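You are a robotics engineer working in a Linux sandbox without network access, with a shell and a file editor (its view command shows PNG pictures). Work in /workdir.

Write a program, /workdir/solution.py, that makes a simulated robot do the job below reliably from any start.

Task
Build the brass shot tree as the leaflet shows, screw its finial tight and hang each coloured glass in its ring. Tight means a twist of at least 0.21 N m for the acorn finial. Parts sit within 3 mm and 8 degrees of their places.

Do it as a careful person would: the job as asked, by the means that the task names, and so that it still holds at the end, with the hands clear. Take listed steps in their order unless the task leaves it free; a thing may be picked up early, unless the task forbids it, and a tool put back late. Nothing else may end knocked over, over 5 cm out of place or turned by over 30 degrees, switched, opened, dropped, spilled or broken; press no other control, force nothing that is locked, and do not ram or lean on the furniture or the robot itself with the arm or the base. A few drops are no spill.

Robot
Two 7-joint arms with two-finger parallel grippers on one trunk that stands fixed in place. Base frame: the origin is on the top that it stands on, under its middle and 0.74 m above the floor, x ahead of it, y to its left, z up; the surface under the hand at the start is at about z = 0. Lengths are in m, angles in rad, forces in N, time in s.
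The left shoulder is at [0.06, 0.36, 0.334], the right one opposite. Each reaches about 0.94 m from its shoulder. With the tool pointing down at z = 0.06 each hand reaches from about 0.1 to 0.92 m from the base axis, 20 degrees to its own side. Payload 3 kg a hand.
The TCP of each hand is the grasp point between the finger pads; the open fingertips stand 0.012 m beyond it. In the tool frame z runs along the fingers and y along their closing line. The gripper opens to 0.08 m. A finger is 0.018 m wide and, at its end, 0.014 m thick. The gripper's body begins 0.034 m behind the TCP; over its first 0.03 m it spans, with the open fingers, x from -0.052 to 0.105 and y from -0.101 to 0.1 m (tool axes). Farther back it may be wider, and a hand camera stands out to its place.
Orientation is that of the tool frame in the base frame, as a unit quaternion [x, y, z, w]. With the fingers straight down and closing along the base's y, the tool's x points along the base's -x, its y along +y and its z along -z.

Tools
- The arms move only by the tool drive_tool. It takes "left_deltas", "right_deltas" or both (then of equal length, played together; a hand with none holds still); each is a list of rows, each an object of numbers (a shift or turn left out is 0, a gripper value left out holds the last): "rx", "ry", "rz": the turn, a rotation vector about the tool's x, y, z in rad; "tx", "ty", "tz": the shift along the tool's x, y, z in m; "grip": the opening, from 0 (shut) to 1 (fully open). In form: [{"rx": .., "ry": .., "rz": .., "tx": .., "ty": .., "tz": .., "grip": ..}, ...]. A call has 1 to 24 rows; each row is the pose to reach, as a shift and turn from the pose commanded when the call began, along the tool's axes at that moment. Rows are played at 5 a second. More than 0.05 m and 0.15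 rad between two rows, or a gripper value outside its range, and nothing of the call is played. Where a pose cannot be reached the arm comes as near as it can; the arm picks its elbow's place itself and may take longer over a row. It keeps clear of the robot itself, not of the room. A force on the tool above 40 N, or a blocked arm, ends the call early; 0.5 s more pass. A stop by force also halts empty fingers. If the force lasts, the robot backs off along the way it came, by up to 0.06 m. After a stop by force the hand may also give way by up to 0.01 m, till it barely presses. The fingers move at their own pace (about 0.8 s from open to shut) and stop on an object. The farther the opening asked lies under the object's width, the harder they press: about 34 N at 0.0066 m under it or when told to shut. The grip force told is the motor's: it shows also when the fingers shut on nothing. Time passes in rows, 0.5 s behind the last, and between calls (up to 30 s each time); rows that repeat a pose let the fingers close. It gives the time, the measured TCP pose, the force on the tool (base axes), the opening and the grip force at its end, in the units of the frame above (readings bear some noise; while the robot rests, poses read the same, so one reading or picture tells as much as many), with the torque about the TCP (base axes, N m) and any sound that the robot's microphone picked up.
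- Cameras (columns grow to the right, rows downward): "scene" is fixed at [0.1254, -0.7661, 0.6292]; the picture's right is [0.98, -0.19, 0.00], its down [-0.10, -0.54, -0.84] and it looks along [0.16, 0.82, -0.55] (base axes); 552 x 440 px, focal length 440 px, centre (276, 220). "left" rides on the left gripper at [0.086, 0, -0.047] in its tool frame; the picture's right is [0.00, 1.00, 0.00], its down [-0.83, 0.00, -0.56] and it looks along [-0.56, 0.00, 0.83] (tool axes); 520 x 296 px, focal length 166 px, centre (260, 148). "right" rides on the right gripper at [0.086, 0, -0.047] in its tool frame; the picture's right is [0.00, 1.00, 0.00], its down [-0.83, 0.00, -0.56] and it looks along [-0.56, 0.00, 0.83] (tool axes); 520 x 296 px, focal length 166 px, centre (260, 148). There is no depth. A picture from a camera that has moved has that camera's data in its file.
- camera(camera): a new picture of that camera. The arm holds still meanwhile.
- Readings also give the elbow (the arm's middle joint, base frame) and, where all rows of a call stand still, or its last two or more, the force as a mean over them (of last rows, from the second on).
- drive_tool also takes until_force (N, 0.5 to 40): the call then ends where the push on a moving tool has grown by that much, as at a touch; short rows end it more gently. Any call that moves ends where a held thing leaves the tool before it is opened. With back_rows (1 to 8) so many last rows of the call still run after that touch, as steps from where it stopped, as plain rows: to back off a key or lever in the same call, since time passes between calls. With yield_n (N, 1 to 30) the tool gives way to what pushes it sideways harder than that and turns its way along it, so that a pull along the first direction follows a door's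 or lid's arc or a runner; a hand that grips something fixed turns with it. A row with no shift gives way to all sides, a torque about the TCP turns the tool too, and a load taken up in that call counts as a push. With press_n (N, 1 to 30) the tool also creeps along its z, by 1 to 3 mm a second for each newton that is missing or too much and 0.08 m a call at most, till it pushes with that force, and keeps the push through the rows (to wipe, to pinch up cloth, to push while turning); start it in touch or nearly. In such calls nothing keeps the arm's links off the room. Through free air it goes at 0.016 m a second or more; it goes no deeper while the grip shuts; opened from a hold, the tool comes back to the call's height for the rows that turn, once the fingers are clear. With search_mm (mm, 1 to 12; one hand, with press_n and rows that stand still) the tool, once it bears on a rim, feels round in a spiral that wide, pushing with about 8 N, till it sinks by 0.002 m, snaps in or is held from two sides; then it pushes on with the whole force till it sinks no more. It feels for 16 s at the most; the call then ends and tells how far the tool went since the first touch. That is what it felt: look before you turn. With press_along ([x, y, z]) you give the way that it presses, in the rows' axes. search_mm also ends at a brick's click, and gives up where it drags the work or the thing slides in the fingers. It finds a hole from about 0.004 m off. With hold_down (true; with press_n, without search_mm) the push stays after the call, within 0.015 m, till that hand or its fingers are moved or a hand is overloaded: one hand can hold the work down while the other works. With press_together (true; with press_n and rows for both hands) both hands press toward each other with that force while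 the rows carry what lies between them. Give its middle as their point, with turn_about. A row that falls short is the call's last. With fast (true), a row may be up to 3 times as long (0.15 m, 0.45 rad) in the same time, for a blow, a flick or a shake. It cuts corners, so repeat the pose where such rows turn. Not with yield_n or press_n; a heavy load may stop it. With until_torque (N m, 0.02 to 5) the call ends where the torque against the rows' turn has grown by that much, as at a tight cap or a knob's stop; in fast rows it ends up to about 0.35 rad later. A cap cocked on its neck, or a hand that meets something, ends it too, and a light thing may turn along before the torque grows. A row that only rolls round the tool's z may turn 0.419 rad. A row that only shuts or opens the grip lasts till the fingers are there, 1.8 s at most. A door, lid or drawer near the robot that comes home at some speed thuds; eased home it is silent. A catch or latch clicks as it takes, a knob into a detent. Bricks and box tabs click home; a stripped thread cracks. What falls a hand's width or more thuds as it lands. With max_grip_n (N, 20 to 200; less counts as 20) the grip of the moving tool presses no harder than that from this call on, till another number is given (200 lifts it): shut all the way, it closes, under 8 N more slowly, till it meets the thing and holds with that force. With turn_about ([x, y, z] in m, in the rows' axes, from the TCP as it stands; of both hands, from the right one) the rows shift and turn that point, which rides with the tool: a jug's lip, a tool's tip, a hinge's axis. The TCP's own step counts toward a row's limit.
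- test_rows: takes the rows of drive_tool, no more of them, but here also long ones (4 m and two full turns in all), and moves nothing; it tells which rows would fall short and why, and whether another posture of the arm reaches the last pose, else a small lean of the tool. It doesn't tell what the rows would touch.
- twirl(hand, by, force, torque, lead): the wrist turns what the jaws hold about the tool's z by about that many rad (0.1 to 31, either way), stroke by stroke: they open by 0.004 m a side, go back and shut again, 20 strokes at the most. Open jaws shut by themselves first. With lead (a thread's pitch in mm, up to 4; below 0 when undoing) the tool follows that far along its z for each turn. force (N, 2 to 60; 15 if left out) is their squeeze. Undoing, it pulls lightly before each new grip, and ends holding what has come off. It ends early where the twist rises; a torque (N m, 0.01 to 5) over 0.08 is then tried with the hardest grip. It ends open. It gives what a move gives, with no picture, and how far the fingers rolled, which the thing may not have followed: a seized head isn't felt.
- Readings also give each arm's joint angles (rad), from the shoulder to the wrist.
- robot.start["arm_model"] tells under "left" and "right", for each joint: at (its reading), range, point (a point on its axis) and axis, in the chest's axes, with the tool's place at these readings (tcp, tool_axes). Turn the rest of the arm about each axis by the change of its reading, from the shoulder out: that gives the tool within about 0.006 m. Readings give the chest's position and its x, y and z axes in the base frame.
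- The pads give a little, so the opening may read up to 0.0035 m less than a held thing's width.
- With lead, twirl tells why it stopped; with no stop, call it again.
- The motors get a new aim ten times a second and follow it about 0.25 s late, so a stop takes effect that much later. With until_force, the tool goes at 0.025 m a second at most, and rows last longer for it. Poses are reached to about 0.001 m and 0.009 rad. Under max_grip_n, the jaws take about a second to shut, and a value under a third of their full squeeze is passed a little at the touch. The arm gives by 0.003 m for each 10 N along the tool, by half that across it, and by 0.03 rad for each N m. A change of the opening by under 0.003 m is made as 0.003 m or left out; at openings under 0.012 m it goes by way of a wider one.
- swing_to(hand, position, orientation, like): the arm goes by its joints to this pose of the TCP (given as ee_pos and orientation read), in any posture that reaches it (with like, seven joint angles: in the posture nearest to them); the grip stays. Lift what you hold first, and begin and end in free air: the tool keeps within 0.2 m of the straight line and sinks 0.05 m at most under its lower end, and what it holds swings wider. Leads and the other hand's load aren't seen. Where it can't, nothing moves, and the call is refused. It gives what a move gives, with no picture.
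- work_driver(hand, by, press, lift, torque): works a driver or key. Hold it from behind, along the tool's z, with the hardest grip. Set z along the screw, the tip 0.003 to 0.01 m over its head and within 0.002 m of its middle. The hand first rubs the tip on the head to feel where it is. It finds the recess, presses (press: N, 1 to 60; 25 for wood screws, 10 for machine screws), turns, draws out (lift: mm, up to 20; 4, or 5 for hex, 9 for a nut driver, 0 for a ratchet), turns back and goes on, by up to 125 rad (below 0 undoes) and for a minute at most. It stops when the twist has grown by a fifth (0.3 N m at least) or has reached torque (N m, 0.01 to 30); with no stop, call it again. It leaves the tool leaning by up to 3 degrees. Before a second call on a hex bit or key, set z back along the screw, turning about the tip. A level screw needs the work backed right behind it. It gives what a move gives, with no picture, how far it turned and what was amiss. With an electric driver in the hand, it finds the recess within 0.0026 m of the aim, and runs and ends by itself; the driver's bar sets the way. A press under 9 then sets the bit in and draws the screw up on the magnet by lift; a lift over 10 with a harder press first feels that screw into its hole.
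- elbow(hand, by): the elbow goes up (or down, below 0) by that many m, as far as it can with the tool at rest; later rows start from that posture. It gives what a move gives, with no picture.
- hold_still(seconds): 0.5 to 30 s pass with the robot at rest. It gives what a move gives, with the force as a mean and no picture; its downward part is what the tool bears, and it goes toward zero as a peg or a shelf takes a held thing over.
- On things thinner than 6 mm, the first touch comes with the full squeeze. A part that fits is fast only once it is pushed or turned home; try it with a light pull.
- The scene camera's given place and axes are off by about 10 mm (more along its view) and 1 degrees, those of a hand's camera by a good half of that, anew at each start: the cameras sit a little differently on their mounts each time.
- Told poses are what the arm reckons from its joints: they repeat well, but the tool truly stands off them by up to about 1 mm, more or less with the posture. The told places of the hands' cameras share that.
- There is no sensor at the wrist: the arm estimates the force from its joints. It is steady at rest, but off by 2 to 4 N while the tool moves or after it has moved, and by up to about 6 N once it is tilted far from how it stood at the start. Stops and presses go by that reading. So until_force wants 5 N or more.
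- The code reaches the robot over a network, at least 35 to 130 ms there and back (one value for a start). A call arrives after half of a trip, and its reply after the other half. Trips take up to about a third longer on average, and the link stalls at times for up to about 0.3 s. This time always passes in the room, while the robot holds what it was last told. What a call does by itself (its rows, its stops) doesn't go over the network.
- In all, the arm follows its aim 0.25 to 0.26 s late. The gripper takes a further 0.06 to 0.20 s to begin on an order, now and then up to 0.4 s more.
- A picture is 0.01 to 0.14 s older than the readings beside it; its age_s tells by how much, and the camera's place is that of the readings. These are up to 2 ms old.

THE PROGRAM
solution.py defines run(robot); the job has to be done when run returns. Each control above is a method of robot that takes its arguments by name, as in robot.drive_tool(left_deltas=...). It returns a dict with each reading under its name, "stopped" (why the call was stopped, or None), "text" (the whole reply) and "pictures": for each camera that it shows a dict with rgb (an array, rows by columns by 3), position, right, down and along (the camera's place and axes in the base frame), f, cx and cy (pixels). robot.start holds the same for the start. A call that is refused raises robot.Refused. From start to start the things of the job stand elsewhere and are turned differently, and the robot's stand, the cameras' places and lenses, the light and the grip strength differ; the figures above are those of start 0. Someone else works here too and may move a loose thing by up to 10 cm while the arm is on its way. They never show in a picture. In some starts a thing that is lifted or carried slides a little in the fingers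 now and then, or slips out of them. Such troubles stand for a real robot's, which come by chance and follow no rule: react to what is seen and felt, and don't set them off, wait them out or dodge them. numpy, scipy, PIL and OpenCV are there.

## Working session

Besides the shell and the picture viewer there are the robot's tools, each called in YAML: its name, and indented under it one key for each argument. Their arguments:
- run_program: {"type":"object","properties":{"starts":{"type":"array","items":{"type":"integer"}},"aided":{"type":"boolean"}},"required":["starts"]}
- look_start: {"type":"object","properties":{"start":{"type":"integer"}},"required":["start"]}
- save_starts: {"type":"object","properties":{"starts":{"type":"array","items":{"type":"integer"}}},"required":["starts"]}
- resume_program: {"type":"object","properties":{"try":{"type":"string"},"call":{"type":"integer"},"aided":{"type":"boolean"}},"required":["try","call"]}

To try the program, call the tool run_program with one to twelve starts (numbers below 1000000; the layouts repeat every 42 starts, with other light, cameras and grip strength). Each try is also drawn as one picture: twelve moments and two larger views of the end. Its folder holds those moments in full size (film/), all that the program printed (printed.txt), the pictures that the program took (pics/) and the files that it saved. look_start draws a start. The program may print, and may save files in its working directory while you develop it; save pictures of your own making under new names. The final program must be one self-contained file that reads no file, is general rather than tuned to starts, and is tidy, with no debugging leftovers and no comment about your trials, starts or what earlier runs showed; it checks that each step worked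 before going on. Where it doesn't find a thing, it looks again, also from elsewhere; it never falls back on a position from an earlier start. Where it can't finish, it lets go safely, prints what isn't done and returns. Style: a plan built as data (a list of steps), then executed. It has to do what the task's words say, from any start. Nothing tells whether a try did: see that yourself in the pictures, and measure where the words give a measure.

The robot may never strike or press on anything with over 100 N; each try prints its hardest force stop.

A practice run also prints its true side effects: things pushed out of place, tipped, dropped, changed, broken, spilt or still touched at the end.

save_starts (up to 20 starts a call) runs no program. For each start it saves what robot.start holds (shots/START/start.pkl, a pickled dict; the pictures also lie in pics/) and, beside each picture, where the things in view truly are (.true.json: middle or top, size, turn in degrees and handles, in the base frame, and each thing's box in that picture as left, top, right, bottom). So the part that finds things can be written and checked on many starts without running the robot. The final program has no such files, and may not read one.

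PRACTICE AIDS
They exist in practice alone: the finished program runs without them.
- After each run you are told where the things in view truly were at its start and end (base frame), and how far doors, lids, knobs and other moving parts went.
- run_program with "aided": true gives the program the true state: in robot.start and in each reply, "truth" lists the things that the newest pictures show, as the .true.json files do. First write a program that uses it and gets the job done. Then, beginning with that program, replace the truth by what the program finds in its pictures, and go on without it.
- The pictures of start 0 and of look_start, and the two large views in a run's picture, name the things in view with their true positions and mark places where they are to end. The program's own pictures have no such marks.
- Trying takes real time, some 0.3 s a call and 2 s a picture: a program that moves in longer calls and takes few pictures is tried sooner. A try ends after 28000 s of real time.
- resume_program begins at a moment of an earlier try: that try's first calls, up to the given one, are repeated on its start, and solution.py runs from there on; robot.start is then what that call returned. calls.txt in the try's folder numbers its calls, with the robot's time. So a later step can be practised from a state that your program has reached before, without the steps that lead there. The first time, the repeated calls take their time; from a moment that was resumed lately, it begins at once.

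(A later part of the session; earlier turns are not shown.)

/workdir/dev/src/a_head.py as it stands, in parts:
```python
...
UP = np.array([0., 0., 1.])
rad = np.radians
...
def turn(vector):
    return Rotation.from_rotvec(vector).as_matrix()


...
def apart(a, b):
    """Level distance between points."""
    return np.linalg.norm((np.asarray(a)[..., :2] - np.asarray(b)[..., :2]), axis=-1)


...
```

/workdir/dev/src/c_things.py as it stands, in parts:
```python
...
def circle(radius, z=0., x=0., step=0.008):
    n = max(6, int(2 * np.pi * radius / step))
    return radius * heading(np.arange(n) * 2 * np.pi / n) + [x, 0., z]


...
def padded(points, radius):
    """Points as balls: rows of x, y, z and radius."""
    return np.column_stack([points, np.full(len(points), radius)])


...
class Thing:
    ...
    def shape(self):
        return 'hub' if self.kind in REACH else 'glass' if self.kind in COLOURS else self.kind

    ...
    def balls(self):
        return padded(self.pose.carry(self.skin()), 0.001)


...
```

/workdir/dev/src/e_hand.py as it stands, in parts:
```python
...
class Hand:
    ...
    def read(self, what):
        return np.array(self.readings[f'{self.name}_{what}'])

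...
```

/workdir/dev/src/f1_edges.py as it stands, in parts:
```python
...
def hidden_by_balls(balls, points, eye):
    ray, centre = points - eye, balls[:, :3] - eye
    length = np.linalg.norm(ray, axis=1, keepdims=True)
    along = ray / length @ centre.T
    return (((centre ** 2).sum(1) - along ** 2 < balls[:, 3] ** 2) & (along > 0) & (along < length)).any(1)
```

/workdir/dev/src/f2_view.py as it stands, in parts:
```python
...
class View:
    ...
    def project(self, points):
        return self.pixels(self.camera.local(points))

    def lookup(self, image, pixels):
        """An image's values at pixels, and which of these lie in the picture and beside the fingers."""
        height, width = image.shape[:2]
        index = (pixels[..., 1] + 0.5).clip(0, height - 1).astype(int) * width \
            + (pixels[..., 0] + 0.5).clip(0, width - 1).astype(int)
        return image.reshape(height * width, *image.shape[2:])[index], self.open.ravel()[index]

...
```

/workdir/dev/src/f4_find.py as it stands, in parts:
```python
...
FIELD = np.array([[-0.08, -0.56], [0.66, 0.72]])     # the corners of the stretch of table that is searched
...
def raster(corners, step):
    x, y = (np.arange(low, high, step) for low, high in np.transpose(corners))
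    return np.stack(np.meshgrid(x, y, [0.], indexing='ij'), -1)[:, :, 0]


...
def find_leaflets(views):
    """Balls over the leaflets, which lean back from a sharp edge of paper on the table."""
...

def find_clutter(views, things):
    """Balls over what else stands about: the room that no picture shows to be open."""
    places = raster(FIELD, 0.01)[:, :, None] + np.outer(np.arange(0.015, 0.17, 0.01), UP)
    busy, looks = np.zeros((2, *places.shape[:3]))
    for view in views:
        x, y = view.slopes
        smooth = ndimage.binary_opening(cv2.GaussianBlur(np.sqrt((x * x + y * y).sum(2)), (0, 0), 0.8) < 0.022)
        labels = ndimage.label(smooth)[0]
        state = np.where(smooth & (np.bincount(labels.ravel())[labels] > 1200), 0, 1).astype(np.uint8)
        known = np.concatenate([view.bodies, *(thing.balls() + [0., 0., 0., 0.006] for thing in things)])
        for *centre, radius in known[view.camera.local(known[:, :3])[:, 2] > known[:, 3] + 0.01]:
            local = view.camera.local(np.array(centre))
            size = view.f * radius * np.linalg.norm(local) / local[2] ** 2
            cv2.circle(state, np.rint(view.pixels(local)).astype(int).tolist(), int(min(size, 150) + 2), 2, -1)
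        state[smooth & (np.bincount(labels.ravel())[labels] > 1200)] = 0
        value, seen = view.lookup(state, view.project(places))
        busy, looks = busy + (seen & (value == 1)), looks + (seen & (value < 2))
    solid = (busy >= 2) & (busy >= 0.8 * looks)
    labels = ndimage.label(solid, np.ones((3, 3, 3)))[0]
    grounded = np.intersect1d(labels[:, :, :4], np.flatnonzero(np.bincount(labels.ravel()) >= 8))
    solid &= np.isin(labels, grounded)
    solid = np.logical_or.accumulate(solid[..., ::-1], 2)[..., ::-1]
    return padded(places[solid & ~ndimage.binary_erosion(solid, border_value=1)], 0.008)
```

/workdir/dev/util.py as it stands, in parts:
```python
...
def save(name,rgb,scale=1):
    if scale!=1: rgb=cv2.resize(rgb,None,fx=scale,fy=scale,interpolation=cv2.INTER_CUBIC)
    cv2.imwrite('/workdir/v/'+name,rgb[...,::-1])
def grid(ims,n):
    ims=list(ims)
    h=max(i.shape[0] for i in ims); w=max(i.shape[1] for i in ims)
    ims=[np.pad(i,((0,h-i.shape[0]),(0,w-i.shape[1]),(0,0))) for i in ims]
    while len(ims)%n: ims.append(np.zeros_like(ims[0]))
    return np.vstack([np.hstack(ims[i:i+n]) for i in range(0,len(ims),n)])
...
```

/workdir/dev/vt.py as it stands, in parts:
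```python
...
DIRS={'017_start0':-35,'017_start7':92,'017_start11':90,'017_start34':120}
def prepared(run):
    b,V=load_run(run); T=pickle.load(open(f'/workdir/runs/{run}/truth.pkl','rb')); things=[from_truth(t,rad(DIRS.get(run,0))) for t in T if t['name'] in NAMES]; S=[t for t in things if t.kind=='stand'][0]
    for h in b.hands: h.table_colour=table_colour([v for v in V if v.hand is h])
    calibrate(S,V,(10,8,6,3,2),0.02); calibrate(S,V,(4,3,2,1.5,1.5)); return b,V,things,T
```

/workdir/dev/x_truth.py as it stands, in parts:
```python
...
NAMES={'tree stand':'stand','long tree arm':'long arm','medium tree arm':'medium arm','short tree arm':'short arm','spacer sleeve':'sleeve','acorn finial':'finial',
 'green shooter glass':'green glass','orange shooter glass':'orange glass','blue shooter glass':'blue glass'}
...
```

```bash
cd /workdir/dev; cat vt.py; cat /tmp/q.py; cat util.py show.py; ls ../runs ../shots | head -100
```

```text
# offline vision test bed
import pickle,glob,time,sys,copy
SRC=''.join(open(f).read() for f in sorted(glob.glob('/workdir/dev/src/*.py')))
exec(SRC); exec(open('/workdir/dev/x_truth.py').read())
sys.path.insert(0,"/workdir/dev"); from util import save,grid
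np.set_printoptions(precision=3,suppress=True,linewidth=170)
def load_run(run):
    L=pickle.load(open(f'/workdir/runs/{run}/log.pkl','rb')); n=int(run.split('start')[1])
    class R: start=dict(pickle.load(open(f'/workdir/shots/{n%42}/start.pkl','rb')))
    if 'arm_model' in L[0][2]: R.start.update(L[0][2])
    b=Bench(R); V=[]
    for tag,c,s in L:
        if c=='scene': continue
        b.hands[0].readings.update(s); h=b.hands[c=='right']
        v=View(h,s['pictures'][c],np.concatenate([b.trunk,b.other(h).balls()])); v.tag=tag; v.truth=s.get('truth'); V.append(v)
    return b,V
def overlay(v,things,scale=3,box=None,reach=2):
    im=cv2.resize(v.rgb.astype(np.uint8),None,fx=scale,fy=scale,interpolation=cv2.INTER_CUBIC)
    m=cv2.resize(v.open.astype(np.uint8),None,fx=scale,fy=scale,interpolation=cv2.INTER_NEAREST); im[cv2.Canny(m*255,50,100)>0]=(255,0,255)
    for t in things:
        pts,px,n=v.edges(t,[o for o in things if o is not t]); d,c=v.nearest_edges(px,n,reach)
        for q,cc in zip(px,c): cv2.circle(im,tuple(np.rint((q+0.5)*scale-0.5).astype(int)),max(1,scale//4),(0,255,255) if cc>0.4 else (255,0,0),-1 if scale>3 else 0) if scale>2 else im.__setitem__(tuple(np.rint((q[::-1]+0.5)*scale-0.5).astype(int)),(0,255,255))
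    if box is not None:
        u,w=np.rint(v.project(np.array(box[0]))).astype(int); r=box[1]
        im=np.pad(im,((400*scale,)*2,(400*scale,)*2,(0,0)))[(400+w-r)*scale:(400+w+r)*scale,(400+u-r)*scale:(400+u+r)*scale]
    return np.ascontiguousarray(im[::-1,::-1])
def dims(pairs,reach=1.5):
    """pairs: (view, thing, others) -> radial/axial residual per edge group, mm"""
    G={}
    for v,t,o in pairs:
        P,g,d,w=evidence(v,t,o,reach); L=t.pose.local(P); g=g@t.pose.R
        c=np.zeros_like(L)
        if t.kind in REACH:
            R_=REACH[t.kind]; ring=np.abs(L[:,0])>R_-RING_OUT-0.001; c[ring,0]=np.sign(L[ring,0])*R_; bar=~ring&(np.abs(L[:,0])>0.0155); c[bar,0]=L[bar,0]
        r=(L-c)*[1,1,0]; n=np.linalg.norm(r,axis=1)
        for k in range(len(L)):
            key=(round(float(n[k])*1e3,1),round(float(L[k,2])*1e3,1))
            if t.kind=='stand' and 5.4<key[0]<6.4: key=(6.0,198.0 if key[1]>197.9 else 130.)
            G.setdefault(key,[]).append((g[k]@r[k]/n[k]*1e-3,g[k,2]*1e-3,d[k],w[k]))
    for key in sorted(G,key=lambda k:k[::-1]):
        a=np.array(G[key]); x=best_step(a[:,:2]*0.7,a[:,2],a[:,3],np.zeros(2),reach)*0.7
        if len(a)>7: print(key,len(a),"h%.1f"%(a[:,3]>0).mean(),"%.2f %.2f"%tuple(x),end=" | ")
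DIRS={'017_start0':-35,'017_start7':92,'017_start11':90,'017_start34':120}
def prepared(run):
    b,V=load_run(run); T=pickle.load(open(f'/workdir/runs/{run}/truth.pkl','rb')); things=[from_truth(t,rad(DIRS.get(run,0))) for t in T if t['name'] in NAMES]; S=[t for t in things if t.kind=='stand'][0]
    for h in b.hands: h.table_colour=table_colour([v for v in V if v.hand is h])
    calibrate(S,V,(10,8,6,3,2),0.02); calibrate(S,V,(4,3,2,1.5,1.5)); return b,V,things,T
exec(open('/workdir/dev/vt.py').read())
ims=[]
for run in DIRS:
    b,V=load_run(run)
    for h in b.hands: h.table_colour=table_colour([v for v in V if v.hand is h])
    S0=find_stand(V[:4]); b,V,things,T=prepared(run); S=[t for t in things if t.kind=='stand'][0]; print(run,'stand',(S0.pose.p-S.pose.p)[:2])
    t0=time.time(); LB=find_leaflets(V); L=[t for t in T if 'tree leaflet' in t['name']]
    for v in V: v.bodies=np.concatenate([v.bodies,LB])
    found=[S]
    for kind,n in (('green glass',2),('orange glass',2),('blue glass',2),('sleeve',2),('long arm',1),('medium arm',1),('short arm',1),('finial',1)):
        t1=time.time(); C=candidates(kind,V,found,fallen=kind=='finial')
        print('  ',kind,'%.1fs'%(time.time()-t1),*['%.2f(%.0f)'%(s,min(np.linalg.norm(t.middle-g.middle) for t in things if t.kind==kind)*1e3) for s,g in C]); found+=[g for s,g in C[:n]]
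    t1=time.time(); CL=find_clutter(V,found); print('  clutter',len(CL),time.time()-t1,'total',time.time()-t0)
    im=np.full((620,1000,3),255,np.uint8); px=lambda p:(int(500-p[1]*600),int(520-p[0]*600))
    for q in sorted(np.concatenate([CL,LB]),key=lambda q:q[2]): cv2.circle(im,px(q),3,cv2.applyColorMap(np.uint8([[min(255,q[2]*1400)]]),cv2.COLORMAP_TURBO)[0,0,::-1].tolist(),-1)
    for t in found:
        for q in t.balls(): cv2.circle(im,px(q),1,(0,150,0),-1)
    for t in T:
        if t['name'] not in NAMES:
            R=turn(UP*rad(t['yaw'])); c=[px(t['centre']+R@(np.array(k)*t['size']/2)) for k in ((1,1,0),(1,-1,0),(-1,-1,0),(-1,1,0))]; cv2.polylines(im,[np.array(c)],True,(0,0,0)); cv2.putText(im,'%d'%(t['foot_top_z'][1]*1000),px(t['centre']),0,0.4,(255,0,255))
    ims.append(im[60:590])
save('a.png',grid(ims,2))
import pickle, json, numpy as np, cv2
def load(s): return pickle.load(open(f'/workdir/shots/{s}/start.pkl','rb'))
def truth(s):
    out=[]
    for c in ('scene','left','right'):
        for t in json.load(open(f'/workdir/shots/{s}/pics/000_{c}.true.json'))['things']:
            if not any(o['name']==t['name'] and o['centre']==t['centre'] for o in out): out.append(t)
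    return out
def save(name,rgb,scale=1):
    if scale!=1: rgb=cv2.resize(rgb,None,fx=scale,fy=scale,interpolation=cv2.INTER_CUBIC)
    cv2.imwrite('/workdir/v/'+name,rgb[...,::-1])
def grid(ims,n):
    ims=list(ims)
    h=max(i.shape[0] for i in ims); w=max(i.shape[1] for i in ims)
    ims=[np.pad(i,((0,h-i.shape[0]),(0,w-i.shape[1]),(0,0))) for i in ims]
    while len(ims)%n: ims.append(np.zeros_like(ims[0]))
    return np.vstack([np.hstack(ims[i:i+n]) for i in range(0,len(ims),n)])
from scipy.spatial.transform import Rotation as Rot
def camof(p,x=None):
    R=np.column_stack([p['right'],p['down'],p['along']]); U,_,V=np.linalg.svd(R); R=U@V; C=np.array(p['position'])
    if x is not None: x=np.array(x); C=C+R@x[:3]; R=R@Rot.from_rotvec(x[3:6]).as_matrix()
    return C,R
def proj(p,X,x=None):
    C,R=camof(p,x); q=(np.asarray(X)-C)@R
    return np.stack([p['cx']+p['f']*q[...,0]/q[...,2],p['cy']+p['f']*q[...,1]/q[...,2]],-1)
def rect(p,O,ex,ey,w,h,res,x=None,gridmm=5,gain=1.0):
    u=np.arange(w[0],w[1],res); v=np.arange(h[1],h[0],-res)
    X=np.array(O)+u[None,:,None]*np.array(ex)+v[:,None,None]*np.array(ey)
    q=(proj(p,X,x)-0.5).astype(np.float32)
    im=cv2.remap(p['rgb'],q[...,0],q[...,1],cv2.INTER_CUBIC); im=np.clip(im*gain,0,255).astype(np.uint8)
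    if gridmm:
        ov=im.copy()
        for g in range(int(np.ceil(w[0]*1e3/gridmm)),int(w[1]*1e3/gridmm)+1):
            c=int(round((g*gridmm/1e3-w[0])/res)); cv2.line(ov,(c,0),(c,im.shape[0]),(0,255,255),1); cv2.putText(im,str(g*gridmm),(c-8,im.shape[0]-4),0,0.35,(255,255,255),1)
        for g in range(int(np.ceil(h[0]*1e3/gridmm)),int(h[1]*1e3/gridmm)+1):
            c=int(round((h[1]-g*gridmm/1e3)/res)); cv2.line(ov,(0,c),(im.shape[1],c),(0,255,255),1); cv2.putText(im,str(g*gridmm),(2,c+3),0,0.35,(255,255,255),1)
        im=cv2.addWeighted(im,0.75,ov,0.25,0)
    return im
def side(p,O,w,h,res,x=None,**k):
    C,R=camof(p,x); d=np.array(O)-C; d[2]=0; d/=np.linalg.norm(d)
    return rect(p,O,[d[1],-d[0],0],[0,0,1],w,h,res,x,**k)
import sys
from util import *
run=sys.argv[1]; import glob
d=glob.glob(f'../runs/{run}*')[0]
L=pickle.load(open(d+'/log.pkl','rb'))
idx=eval(sys.argv[2]) if len(sys.argv)>2 else range(len(L))
n=int(sys.argv[3]) if len(sys.argv)>3 else 3
sc=float(sys.argv[4]) if len(sys.argv)>4 else 1
ims=[]
for i in idx:
    t,c,r=L[i]; p=r['pictures'][c] if 'pictures' in r else r; im=p['rgb'].copy()
    if c!='scene' and p['down'][2]>0: im=im[::-1,::-1].copy()
    cv2.putText(im,f'{i} {c} {t}',(4,14),0,0.45,(255,255,0),1); ims.append(im)
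save('a.png',grid(ims,n),sc)
../runs:
004_start3
005_start3
006_start3
007_start3
008_start3
009_start3
010_start3
011_start3
012_start3
013_start3
014_start3
015_start3
016_start3
017_start0
017_start11
017_start34
017_start7
018_start0
019_start0
020_start0
021_start0
022_start0
023_start0
024_start0
025_start0
026_start0
027_start0
028_start0

../shots:
0
1
10
11
12
13
14
15
16
17
18
19
2
20
21
22
23
24
25
26
27
28
29
3
30
31
32
33
34
35
36
37
38
39
4
40
41
42
43
5
6
7
8
9
```

```bash
cd /workdir/dev; python show.py 017_start0 "[0,1,2,3,7,8,9,10]" 2 1.8
```

```text
(no output)
```

View /workdir/v/a.png

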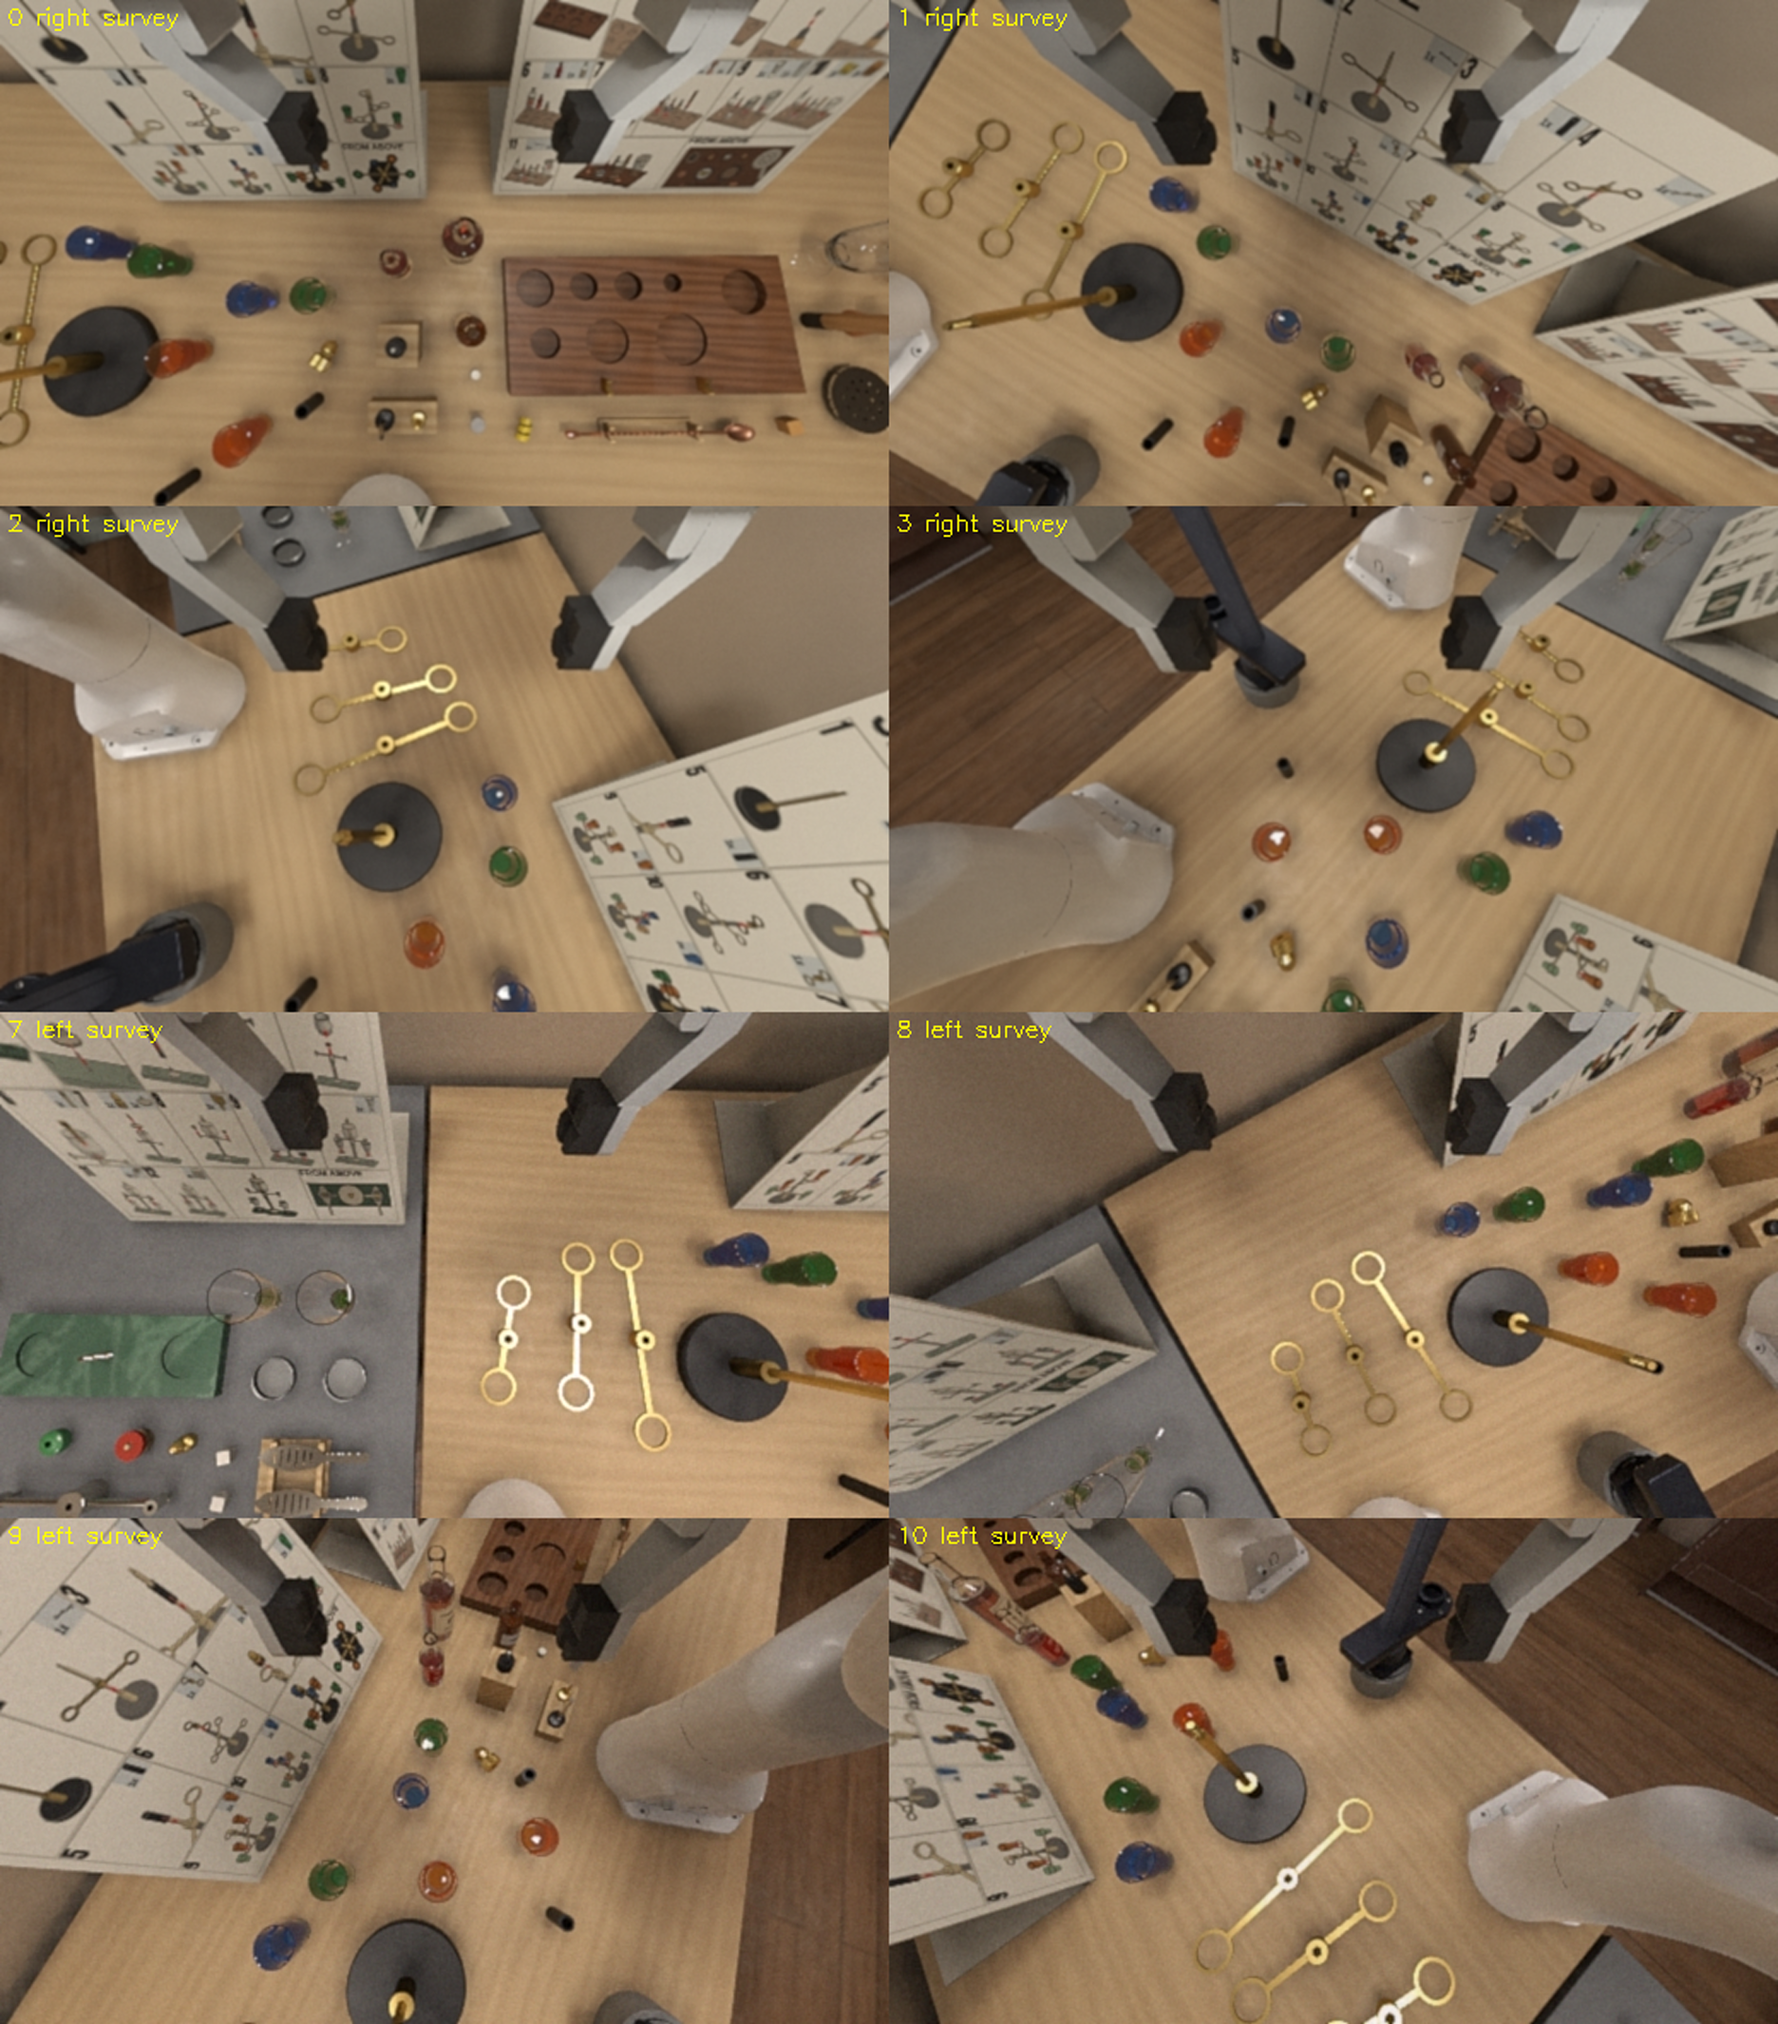

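```bash
cd /workdir/dev; python - <<'E'
s=open('src/f4_find.py').read()
i=s.index('def find_clutter')
s=s[:i]+'''def bare_pixels(view):
    """Where a picture shows a wide, even surface."""
    x, y = (cv2.GaussianBlur(slope, (0, 0), 0.8) for slope in view.slopes)
    slope = np.sqrt((x * x + y * y).sum(2))
    even = ndimage.binary_opening(slope < max(0.016, 2.4 * np.percentile(slope, 30)), np.ones((2, 2)))
    labels = ndimage.label(even)[0]
    return ndimage.binary_dilation(even & (np.bincount(labels.ravel())[labels] > 700))


def find_clutter(views, things):
    """Balls over what else stands about: columns, as high as no picture shows the room to be open."""
    places = raster(FIELD, 0.01)[:, :, None] + np.outer(np.arange(0.015, 0.16, 0.01), UP)
    known = np.concatenate([thing.balls() + [0., 0., 0., 0.004] for thing in things])
    foot = places[:, :, 0].reshape(-1, 3)
    free, looks = np.zeros(places.shape[:3], bool), np.zeros(len(foot))
    for view in views:
        bare, seen = view.lookup(bare_pixels(view), view.project(places))
        free |= bare & seen
        looks += seen[:, :, 0].ravel() & ~hidden_by_balls(view.bodies, foot, view.camera.p)
    explained = cKDTree(known[:, :2]).query(foot[:, :2])[0] < 0.016
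    free[:, :, 0] |= (explained | (looks < 2)).reshape(free.shape[:2])
    solid = np.logical_and.accumulate(~free, 2)
    solid = ndimage.binary_dilation(solid & solid[:, :, 2:3])
    return padded(places[solid & ~ndimage.binary_erosion(solid, border_value=1)], 0.008)
'''
open('src/f4_find.py','w').write(s)
E
cat > /tmp/q.py <<'E'
exec(open('/workdir/dev/vt.py').read())
ims=[]
for run in DIRS:
    b,V,things,T=prepared(run)
    t0=time.time(); LB=find_leaflets(V)
    for v in V: v.bodies=np.concatenate([v.bodies,LB])
    found=things
    t1=time.time(); CL=find_clutter(V,found); print('  clutter',len(CL),time.time()-t1,'total',time.time()-t0)
    im=np.full((620,1000,3),255,np.uint8); px=lambda p:(int(500-p[1]*600),int(520-p[0]*600))
    for q in sorted(np.concatenate([CL,LB]),key=lambda q:q[2]): cv2.circle(im,px(q),3,cv2.applyColorMap(np.uint8([[min(255,q[2]*1400)]]),cv2.COLORMAP_TURBO)[0,0,::-1].tolist(),-1)
    for t in found:
        for q in t.balls(): cv2.circle(im,px(q),1,(0,150,0),-1)
    for t in T:
        if t['name'] not in NAMES:
            R=turn(UP*rad(t['yaw'])); c=[px(t['centre']+R@(np.array(k)*t['size']/2)) for k in ((1,1,0),(1,-1,0),(-1,-1,0),(-1,1,0))]; cv2.polylines(im,[np.array(c)],True,(0,0,0)); cv2.putText(im,'%d'%(t['foot_top_z'][1]*1000),px(t['centre']),0,0.4,(255,0,255))
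    ims.append(im[60:590])
save('a.png',grid(ims,2))
E
python /tmp/q.py
```

```text
  clutter 3502 1.7525081634521484 total 1.9535253047943115
  clutter 4433 1.5783722400665283 total 1.6956517696380615
  clutter 4155 1.7377707958221436 total 1.8419418334960938
  clutter 2682 1.572561264038086 total 1.6721556186676025
```

View /workdir/v/a.png

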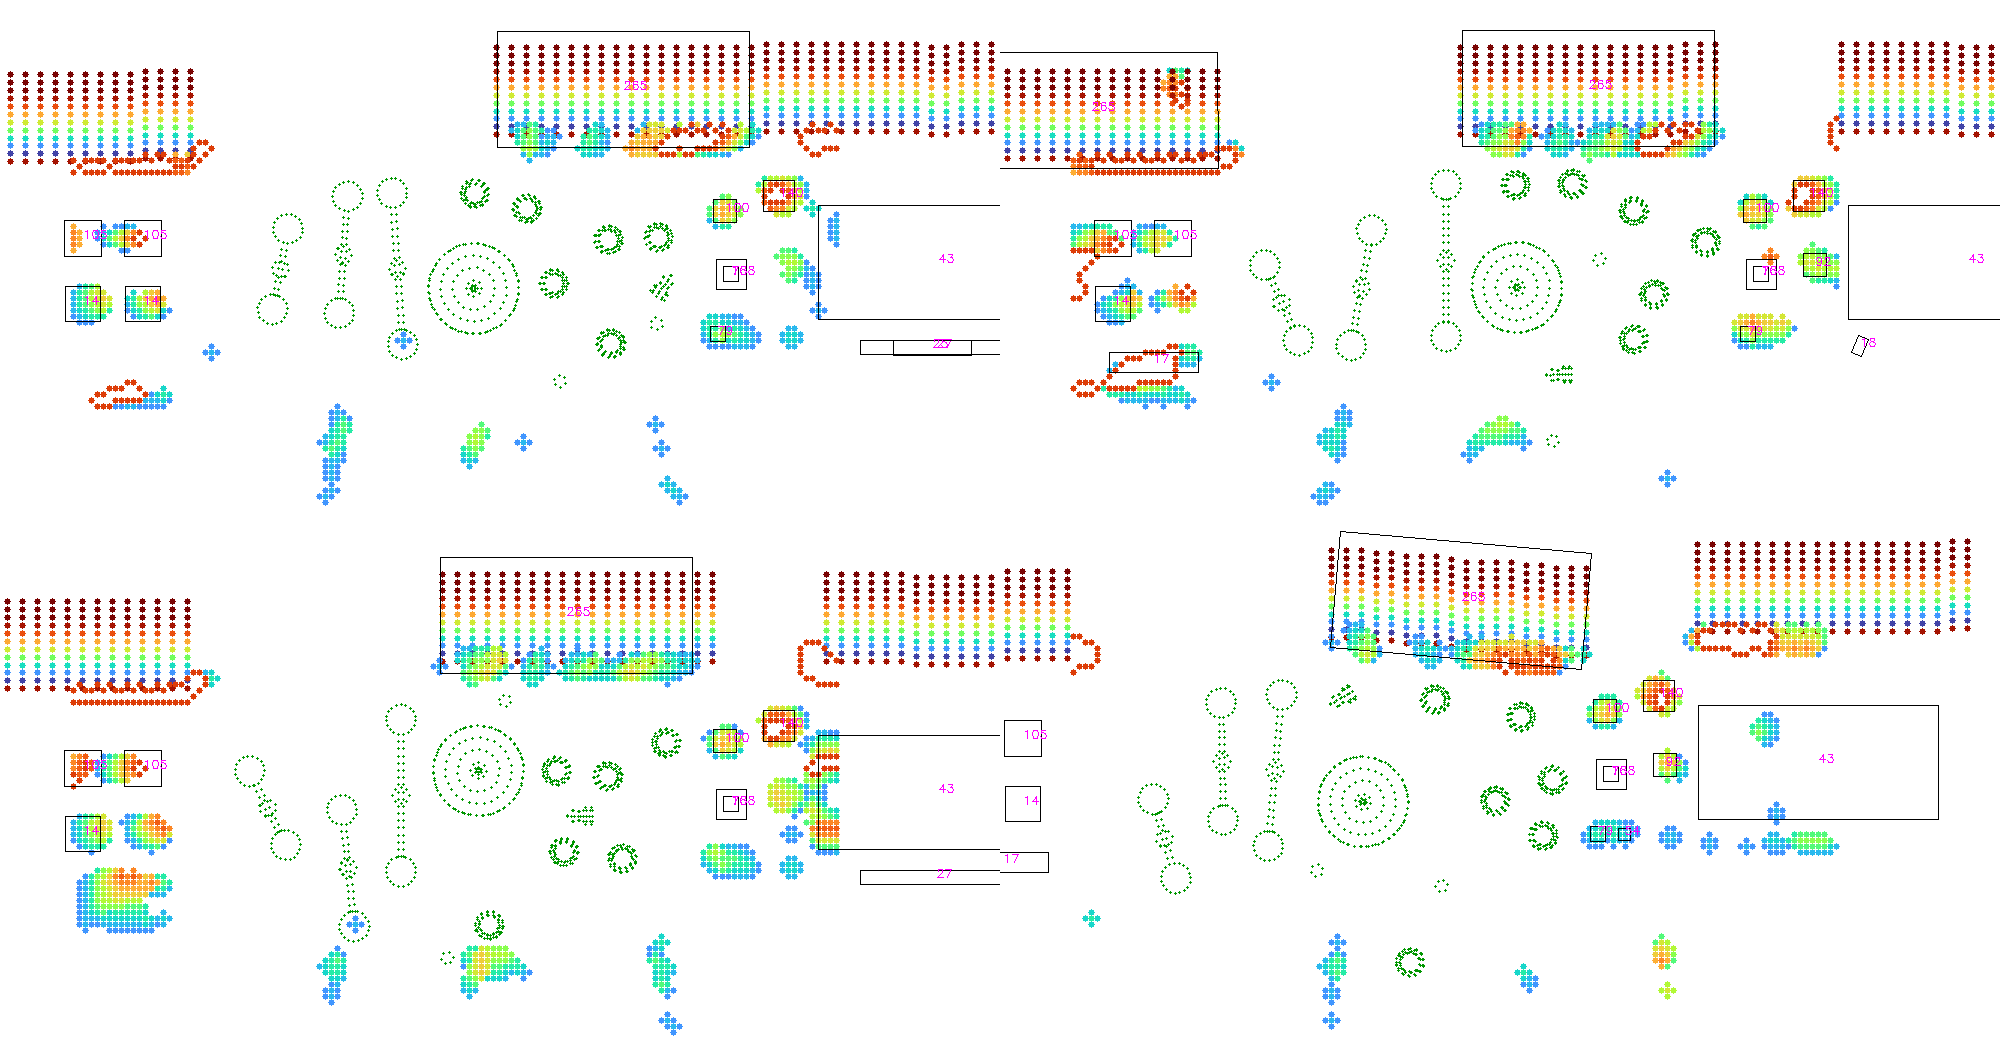

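```bash
cd /workdir/dev; cat > /tmp/q2.py <<'E'
exec(open('/workdir/dev/vt.py').read())
ims=[]
for run in DIRS:
    b,V,things,T=prepared(run)
    c=np.array([t['centre'] for t in T if 0.07<t['foot_top_z'][1]<0.0785 and t['name'] not in NAMES][0])
    row=[]
    for v in sorted([v for v in V if v.lookup(v.open,v.project(c))[1]],key=lambda v:np.linalg.norm(v.camera.p-c))[:6]:
        im=v.rgb.astype(np.uint8).copy(); m=bare_pixels(v); im[m]=(im[m]*0.75+np.array([0,60,60])).astype(np.uint8)
        u,w=np.rint(v.project(c)).astype(int); r=45
        row.append(cv2.resize(np.pad(im,((100,100),(100,100),(0,0)))[100+w-r:100+w+r,100+u-r:100+u+r],None,fx=3,fy=3,interpolation=cv2.INTER_NEAREST))
    while len(row)<6: row.append(row[0]*0)
    ims+=row
save('a.png',grid(ims,6))
E
python /tmp/q2.py
```

```text
(no output)
```

View /workdir/v/a.png

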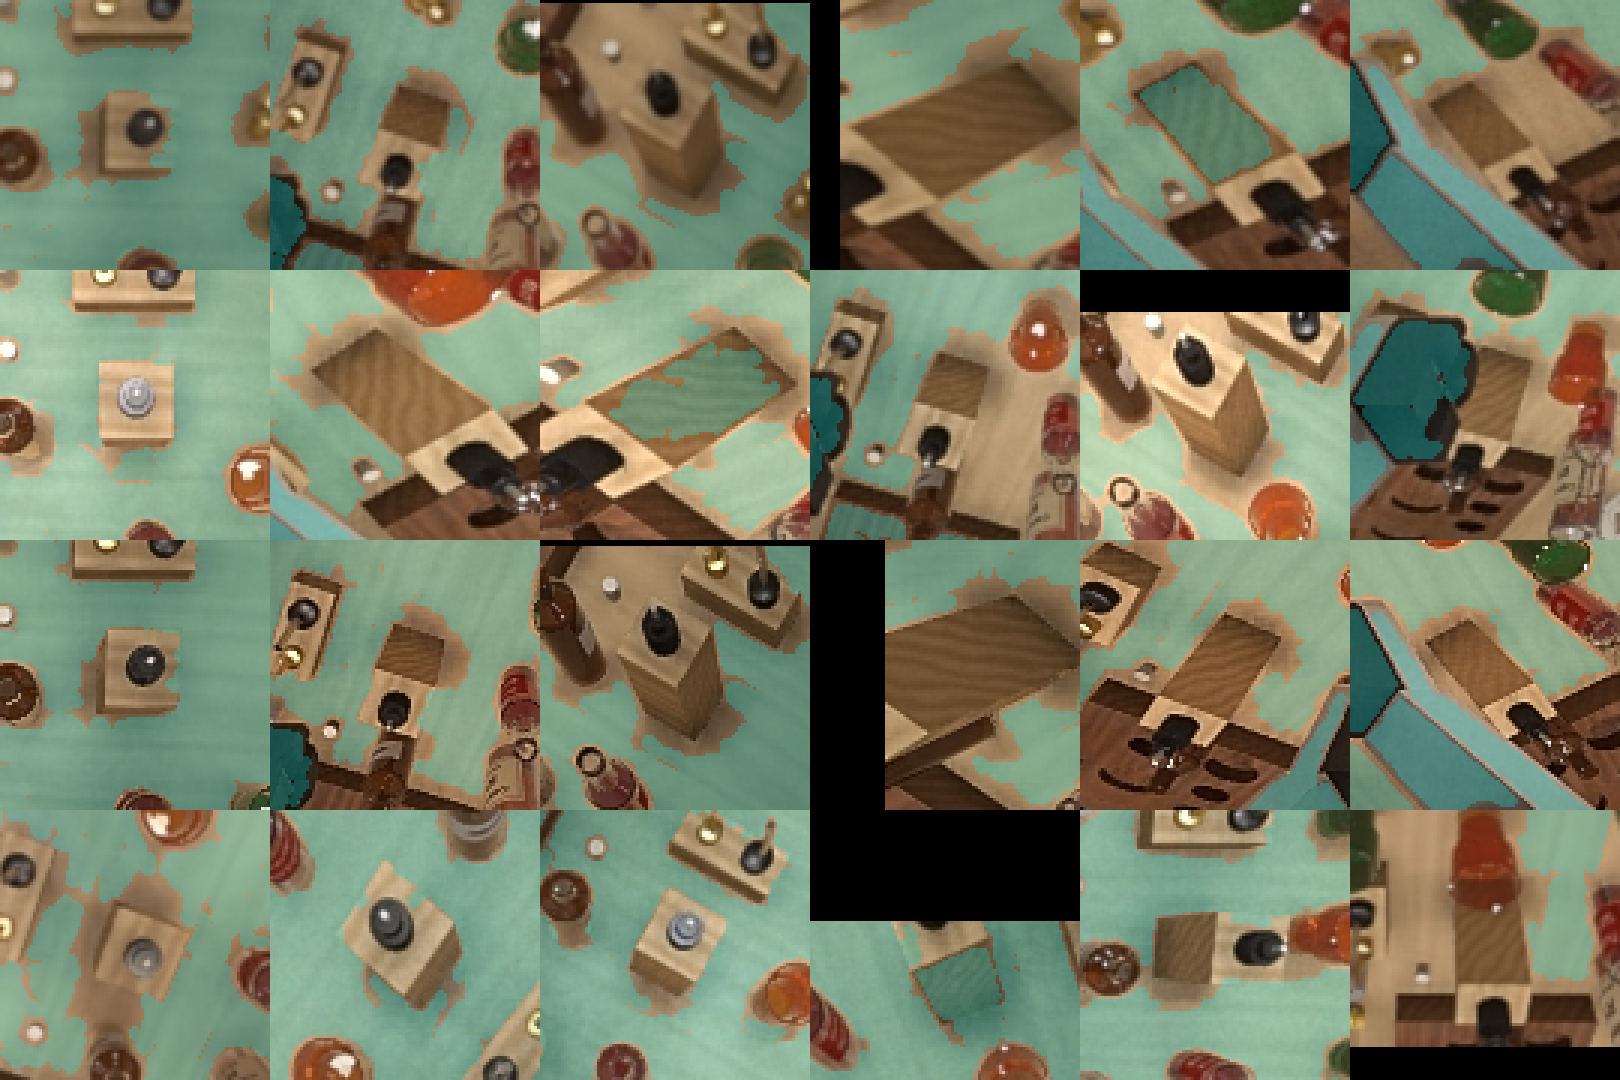

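```bash
cd /workdir/dev; python - <<'E'
s=open('src/f4_find.py').read()
i=s.index('def bare_pixels')
s=s[:i]+'''def bare_pixels(view):
    """Where a picture shows a stretch of bare table, or any wide and even surface."""
    x, y = (cv2.GaussianBlur(slope, (0, 0), 0.8) for slope in view.slopes)
    slope = np.sqrt((x * x + y * y).sum(2))
    even = ndimage.binary_opening(slope < max(0.016, 2.4 * np.percentile(slope, 30)), np.ones((2, 2)))
    labels = ndimage.label(even)[0]
    wooden = (np.abs(view.tint) < [0.22, 0.06, 0.08]).all(2)
    size = np.bincount(labels.ravel(), 1 + 7 * wooden.ravel())
    return ndimage.binary_dilation(even & (size[labels] > 4000))


def find_clutter(views, things, fixed):
    """Balls over what else stands about: columns, as high as no picture shows the room to be open."""
    places = raster(FIELD, 0.01)[:, :, None] + np.outer(np.arange(0.015, 0.16, 0.01), UP)
    foot = places[:, :, 0].reshape(-1, 3)
    free, looks = np.zeros(places.shape[:3], bool), np.zeros(len(foot))
    for view in views:
        bare, seen = view.lookup(bare_pixels(view), view.project(places))
        free |= bare & seen
        looks += seen[:, :, 0].ravel() & ~hidden_by_balls(view.bodies, foot, view.camera.p)
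    known = cKDTree(np.concatenate([thing.balls()[:, :2] for thing in things])).query(foot[:, :2])[0] < 0.026
    for *centre, radius in fixed[fixed[:, 2] < 0.1]:
        known |= apart(foot, centre) < radius + 0.025
    free[:, :, 0] |= (known | (looks < 2)).reshape(free.shape[:2])
    solid = np.logical_and.accumulate(~free, 2)
    solid = ndimage.binary_dilation(solid & solid[:, :, 2:3])
    return padded(places[solid & ~ndimage.binary_erosion(np.pad(solid, 1, 'edge'))[1:-1, 1:-1, 1:-1]
                         | solid & (places[..., 2] > 0.15)], 0.008)
'''
s=s.replace('''    return padded(places[solid & ~ndimage.binary_erosion(np.pad(solid, 1, 'edge'))[1:-1, 1:-1, 1:-1]
                         | solid & (places[..., 2] > 0.15)], 0.008)''','''    return padded(places[solid & ~ndimage.binary_erosion(solid)], 0.008)''')
open('src/f4_find.py','w').write(s)
E
sed -i 's/find_clutter(V,found)/find_clutter(V,found,np.concatenate([b.trunk,LB]))/' /tmp/q.py; python /tmp/q.py
```

```text
  clutter 3929 2.0198709964752197 total 2.177767276763916
  clutter 4338 1.848684310913086 total 1.9556007385253906
  clutter 4849 1.7273471355438232 total 1.8224883079528809
  clutter 1750 1.6096346378326416 total 1.7079999446868896
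```

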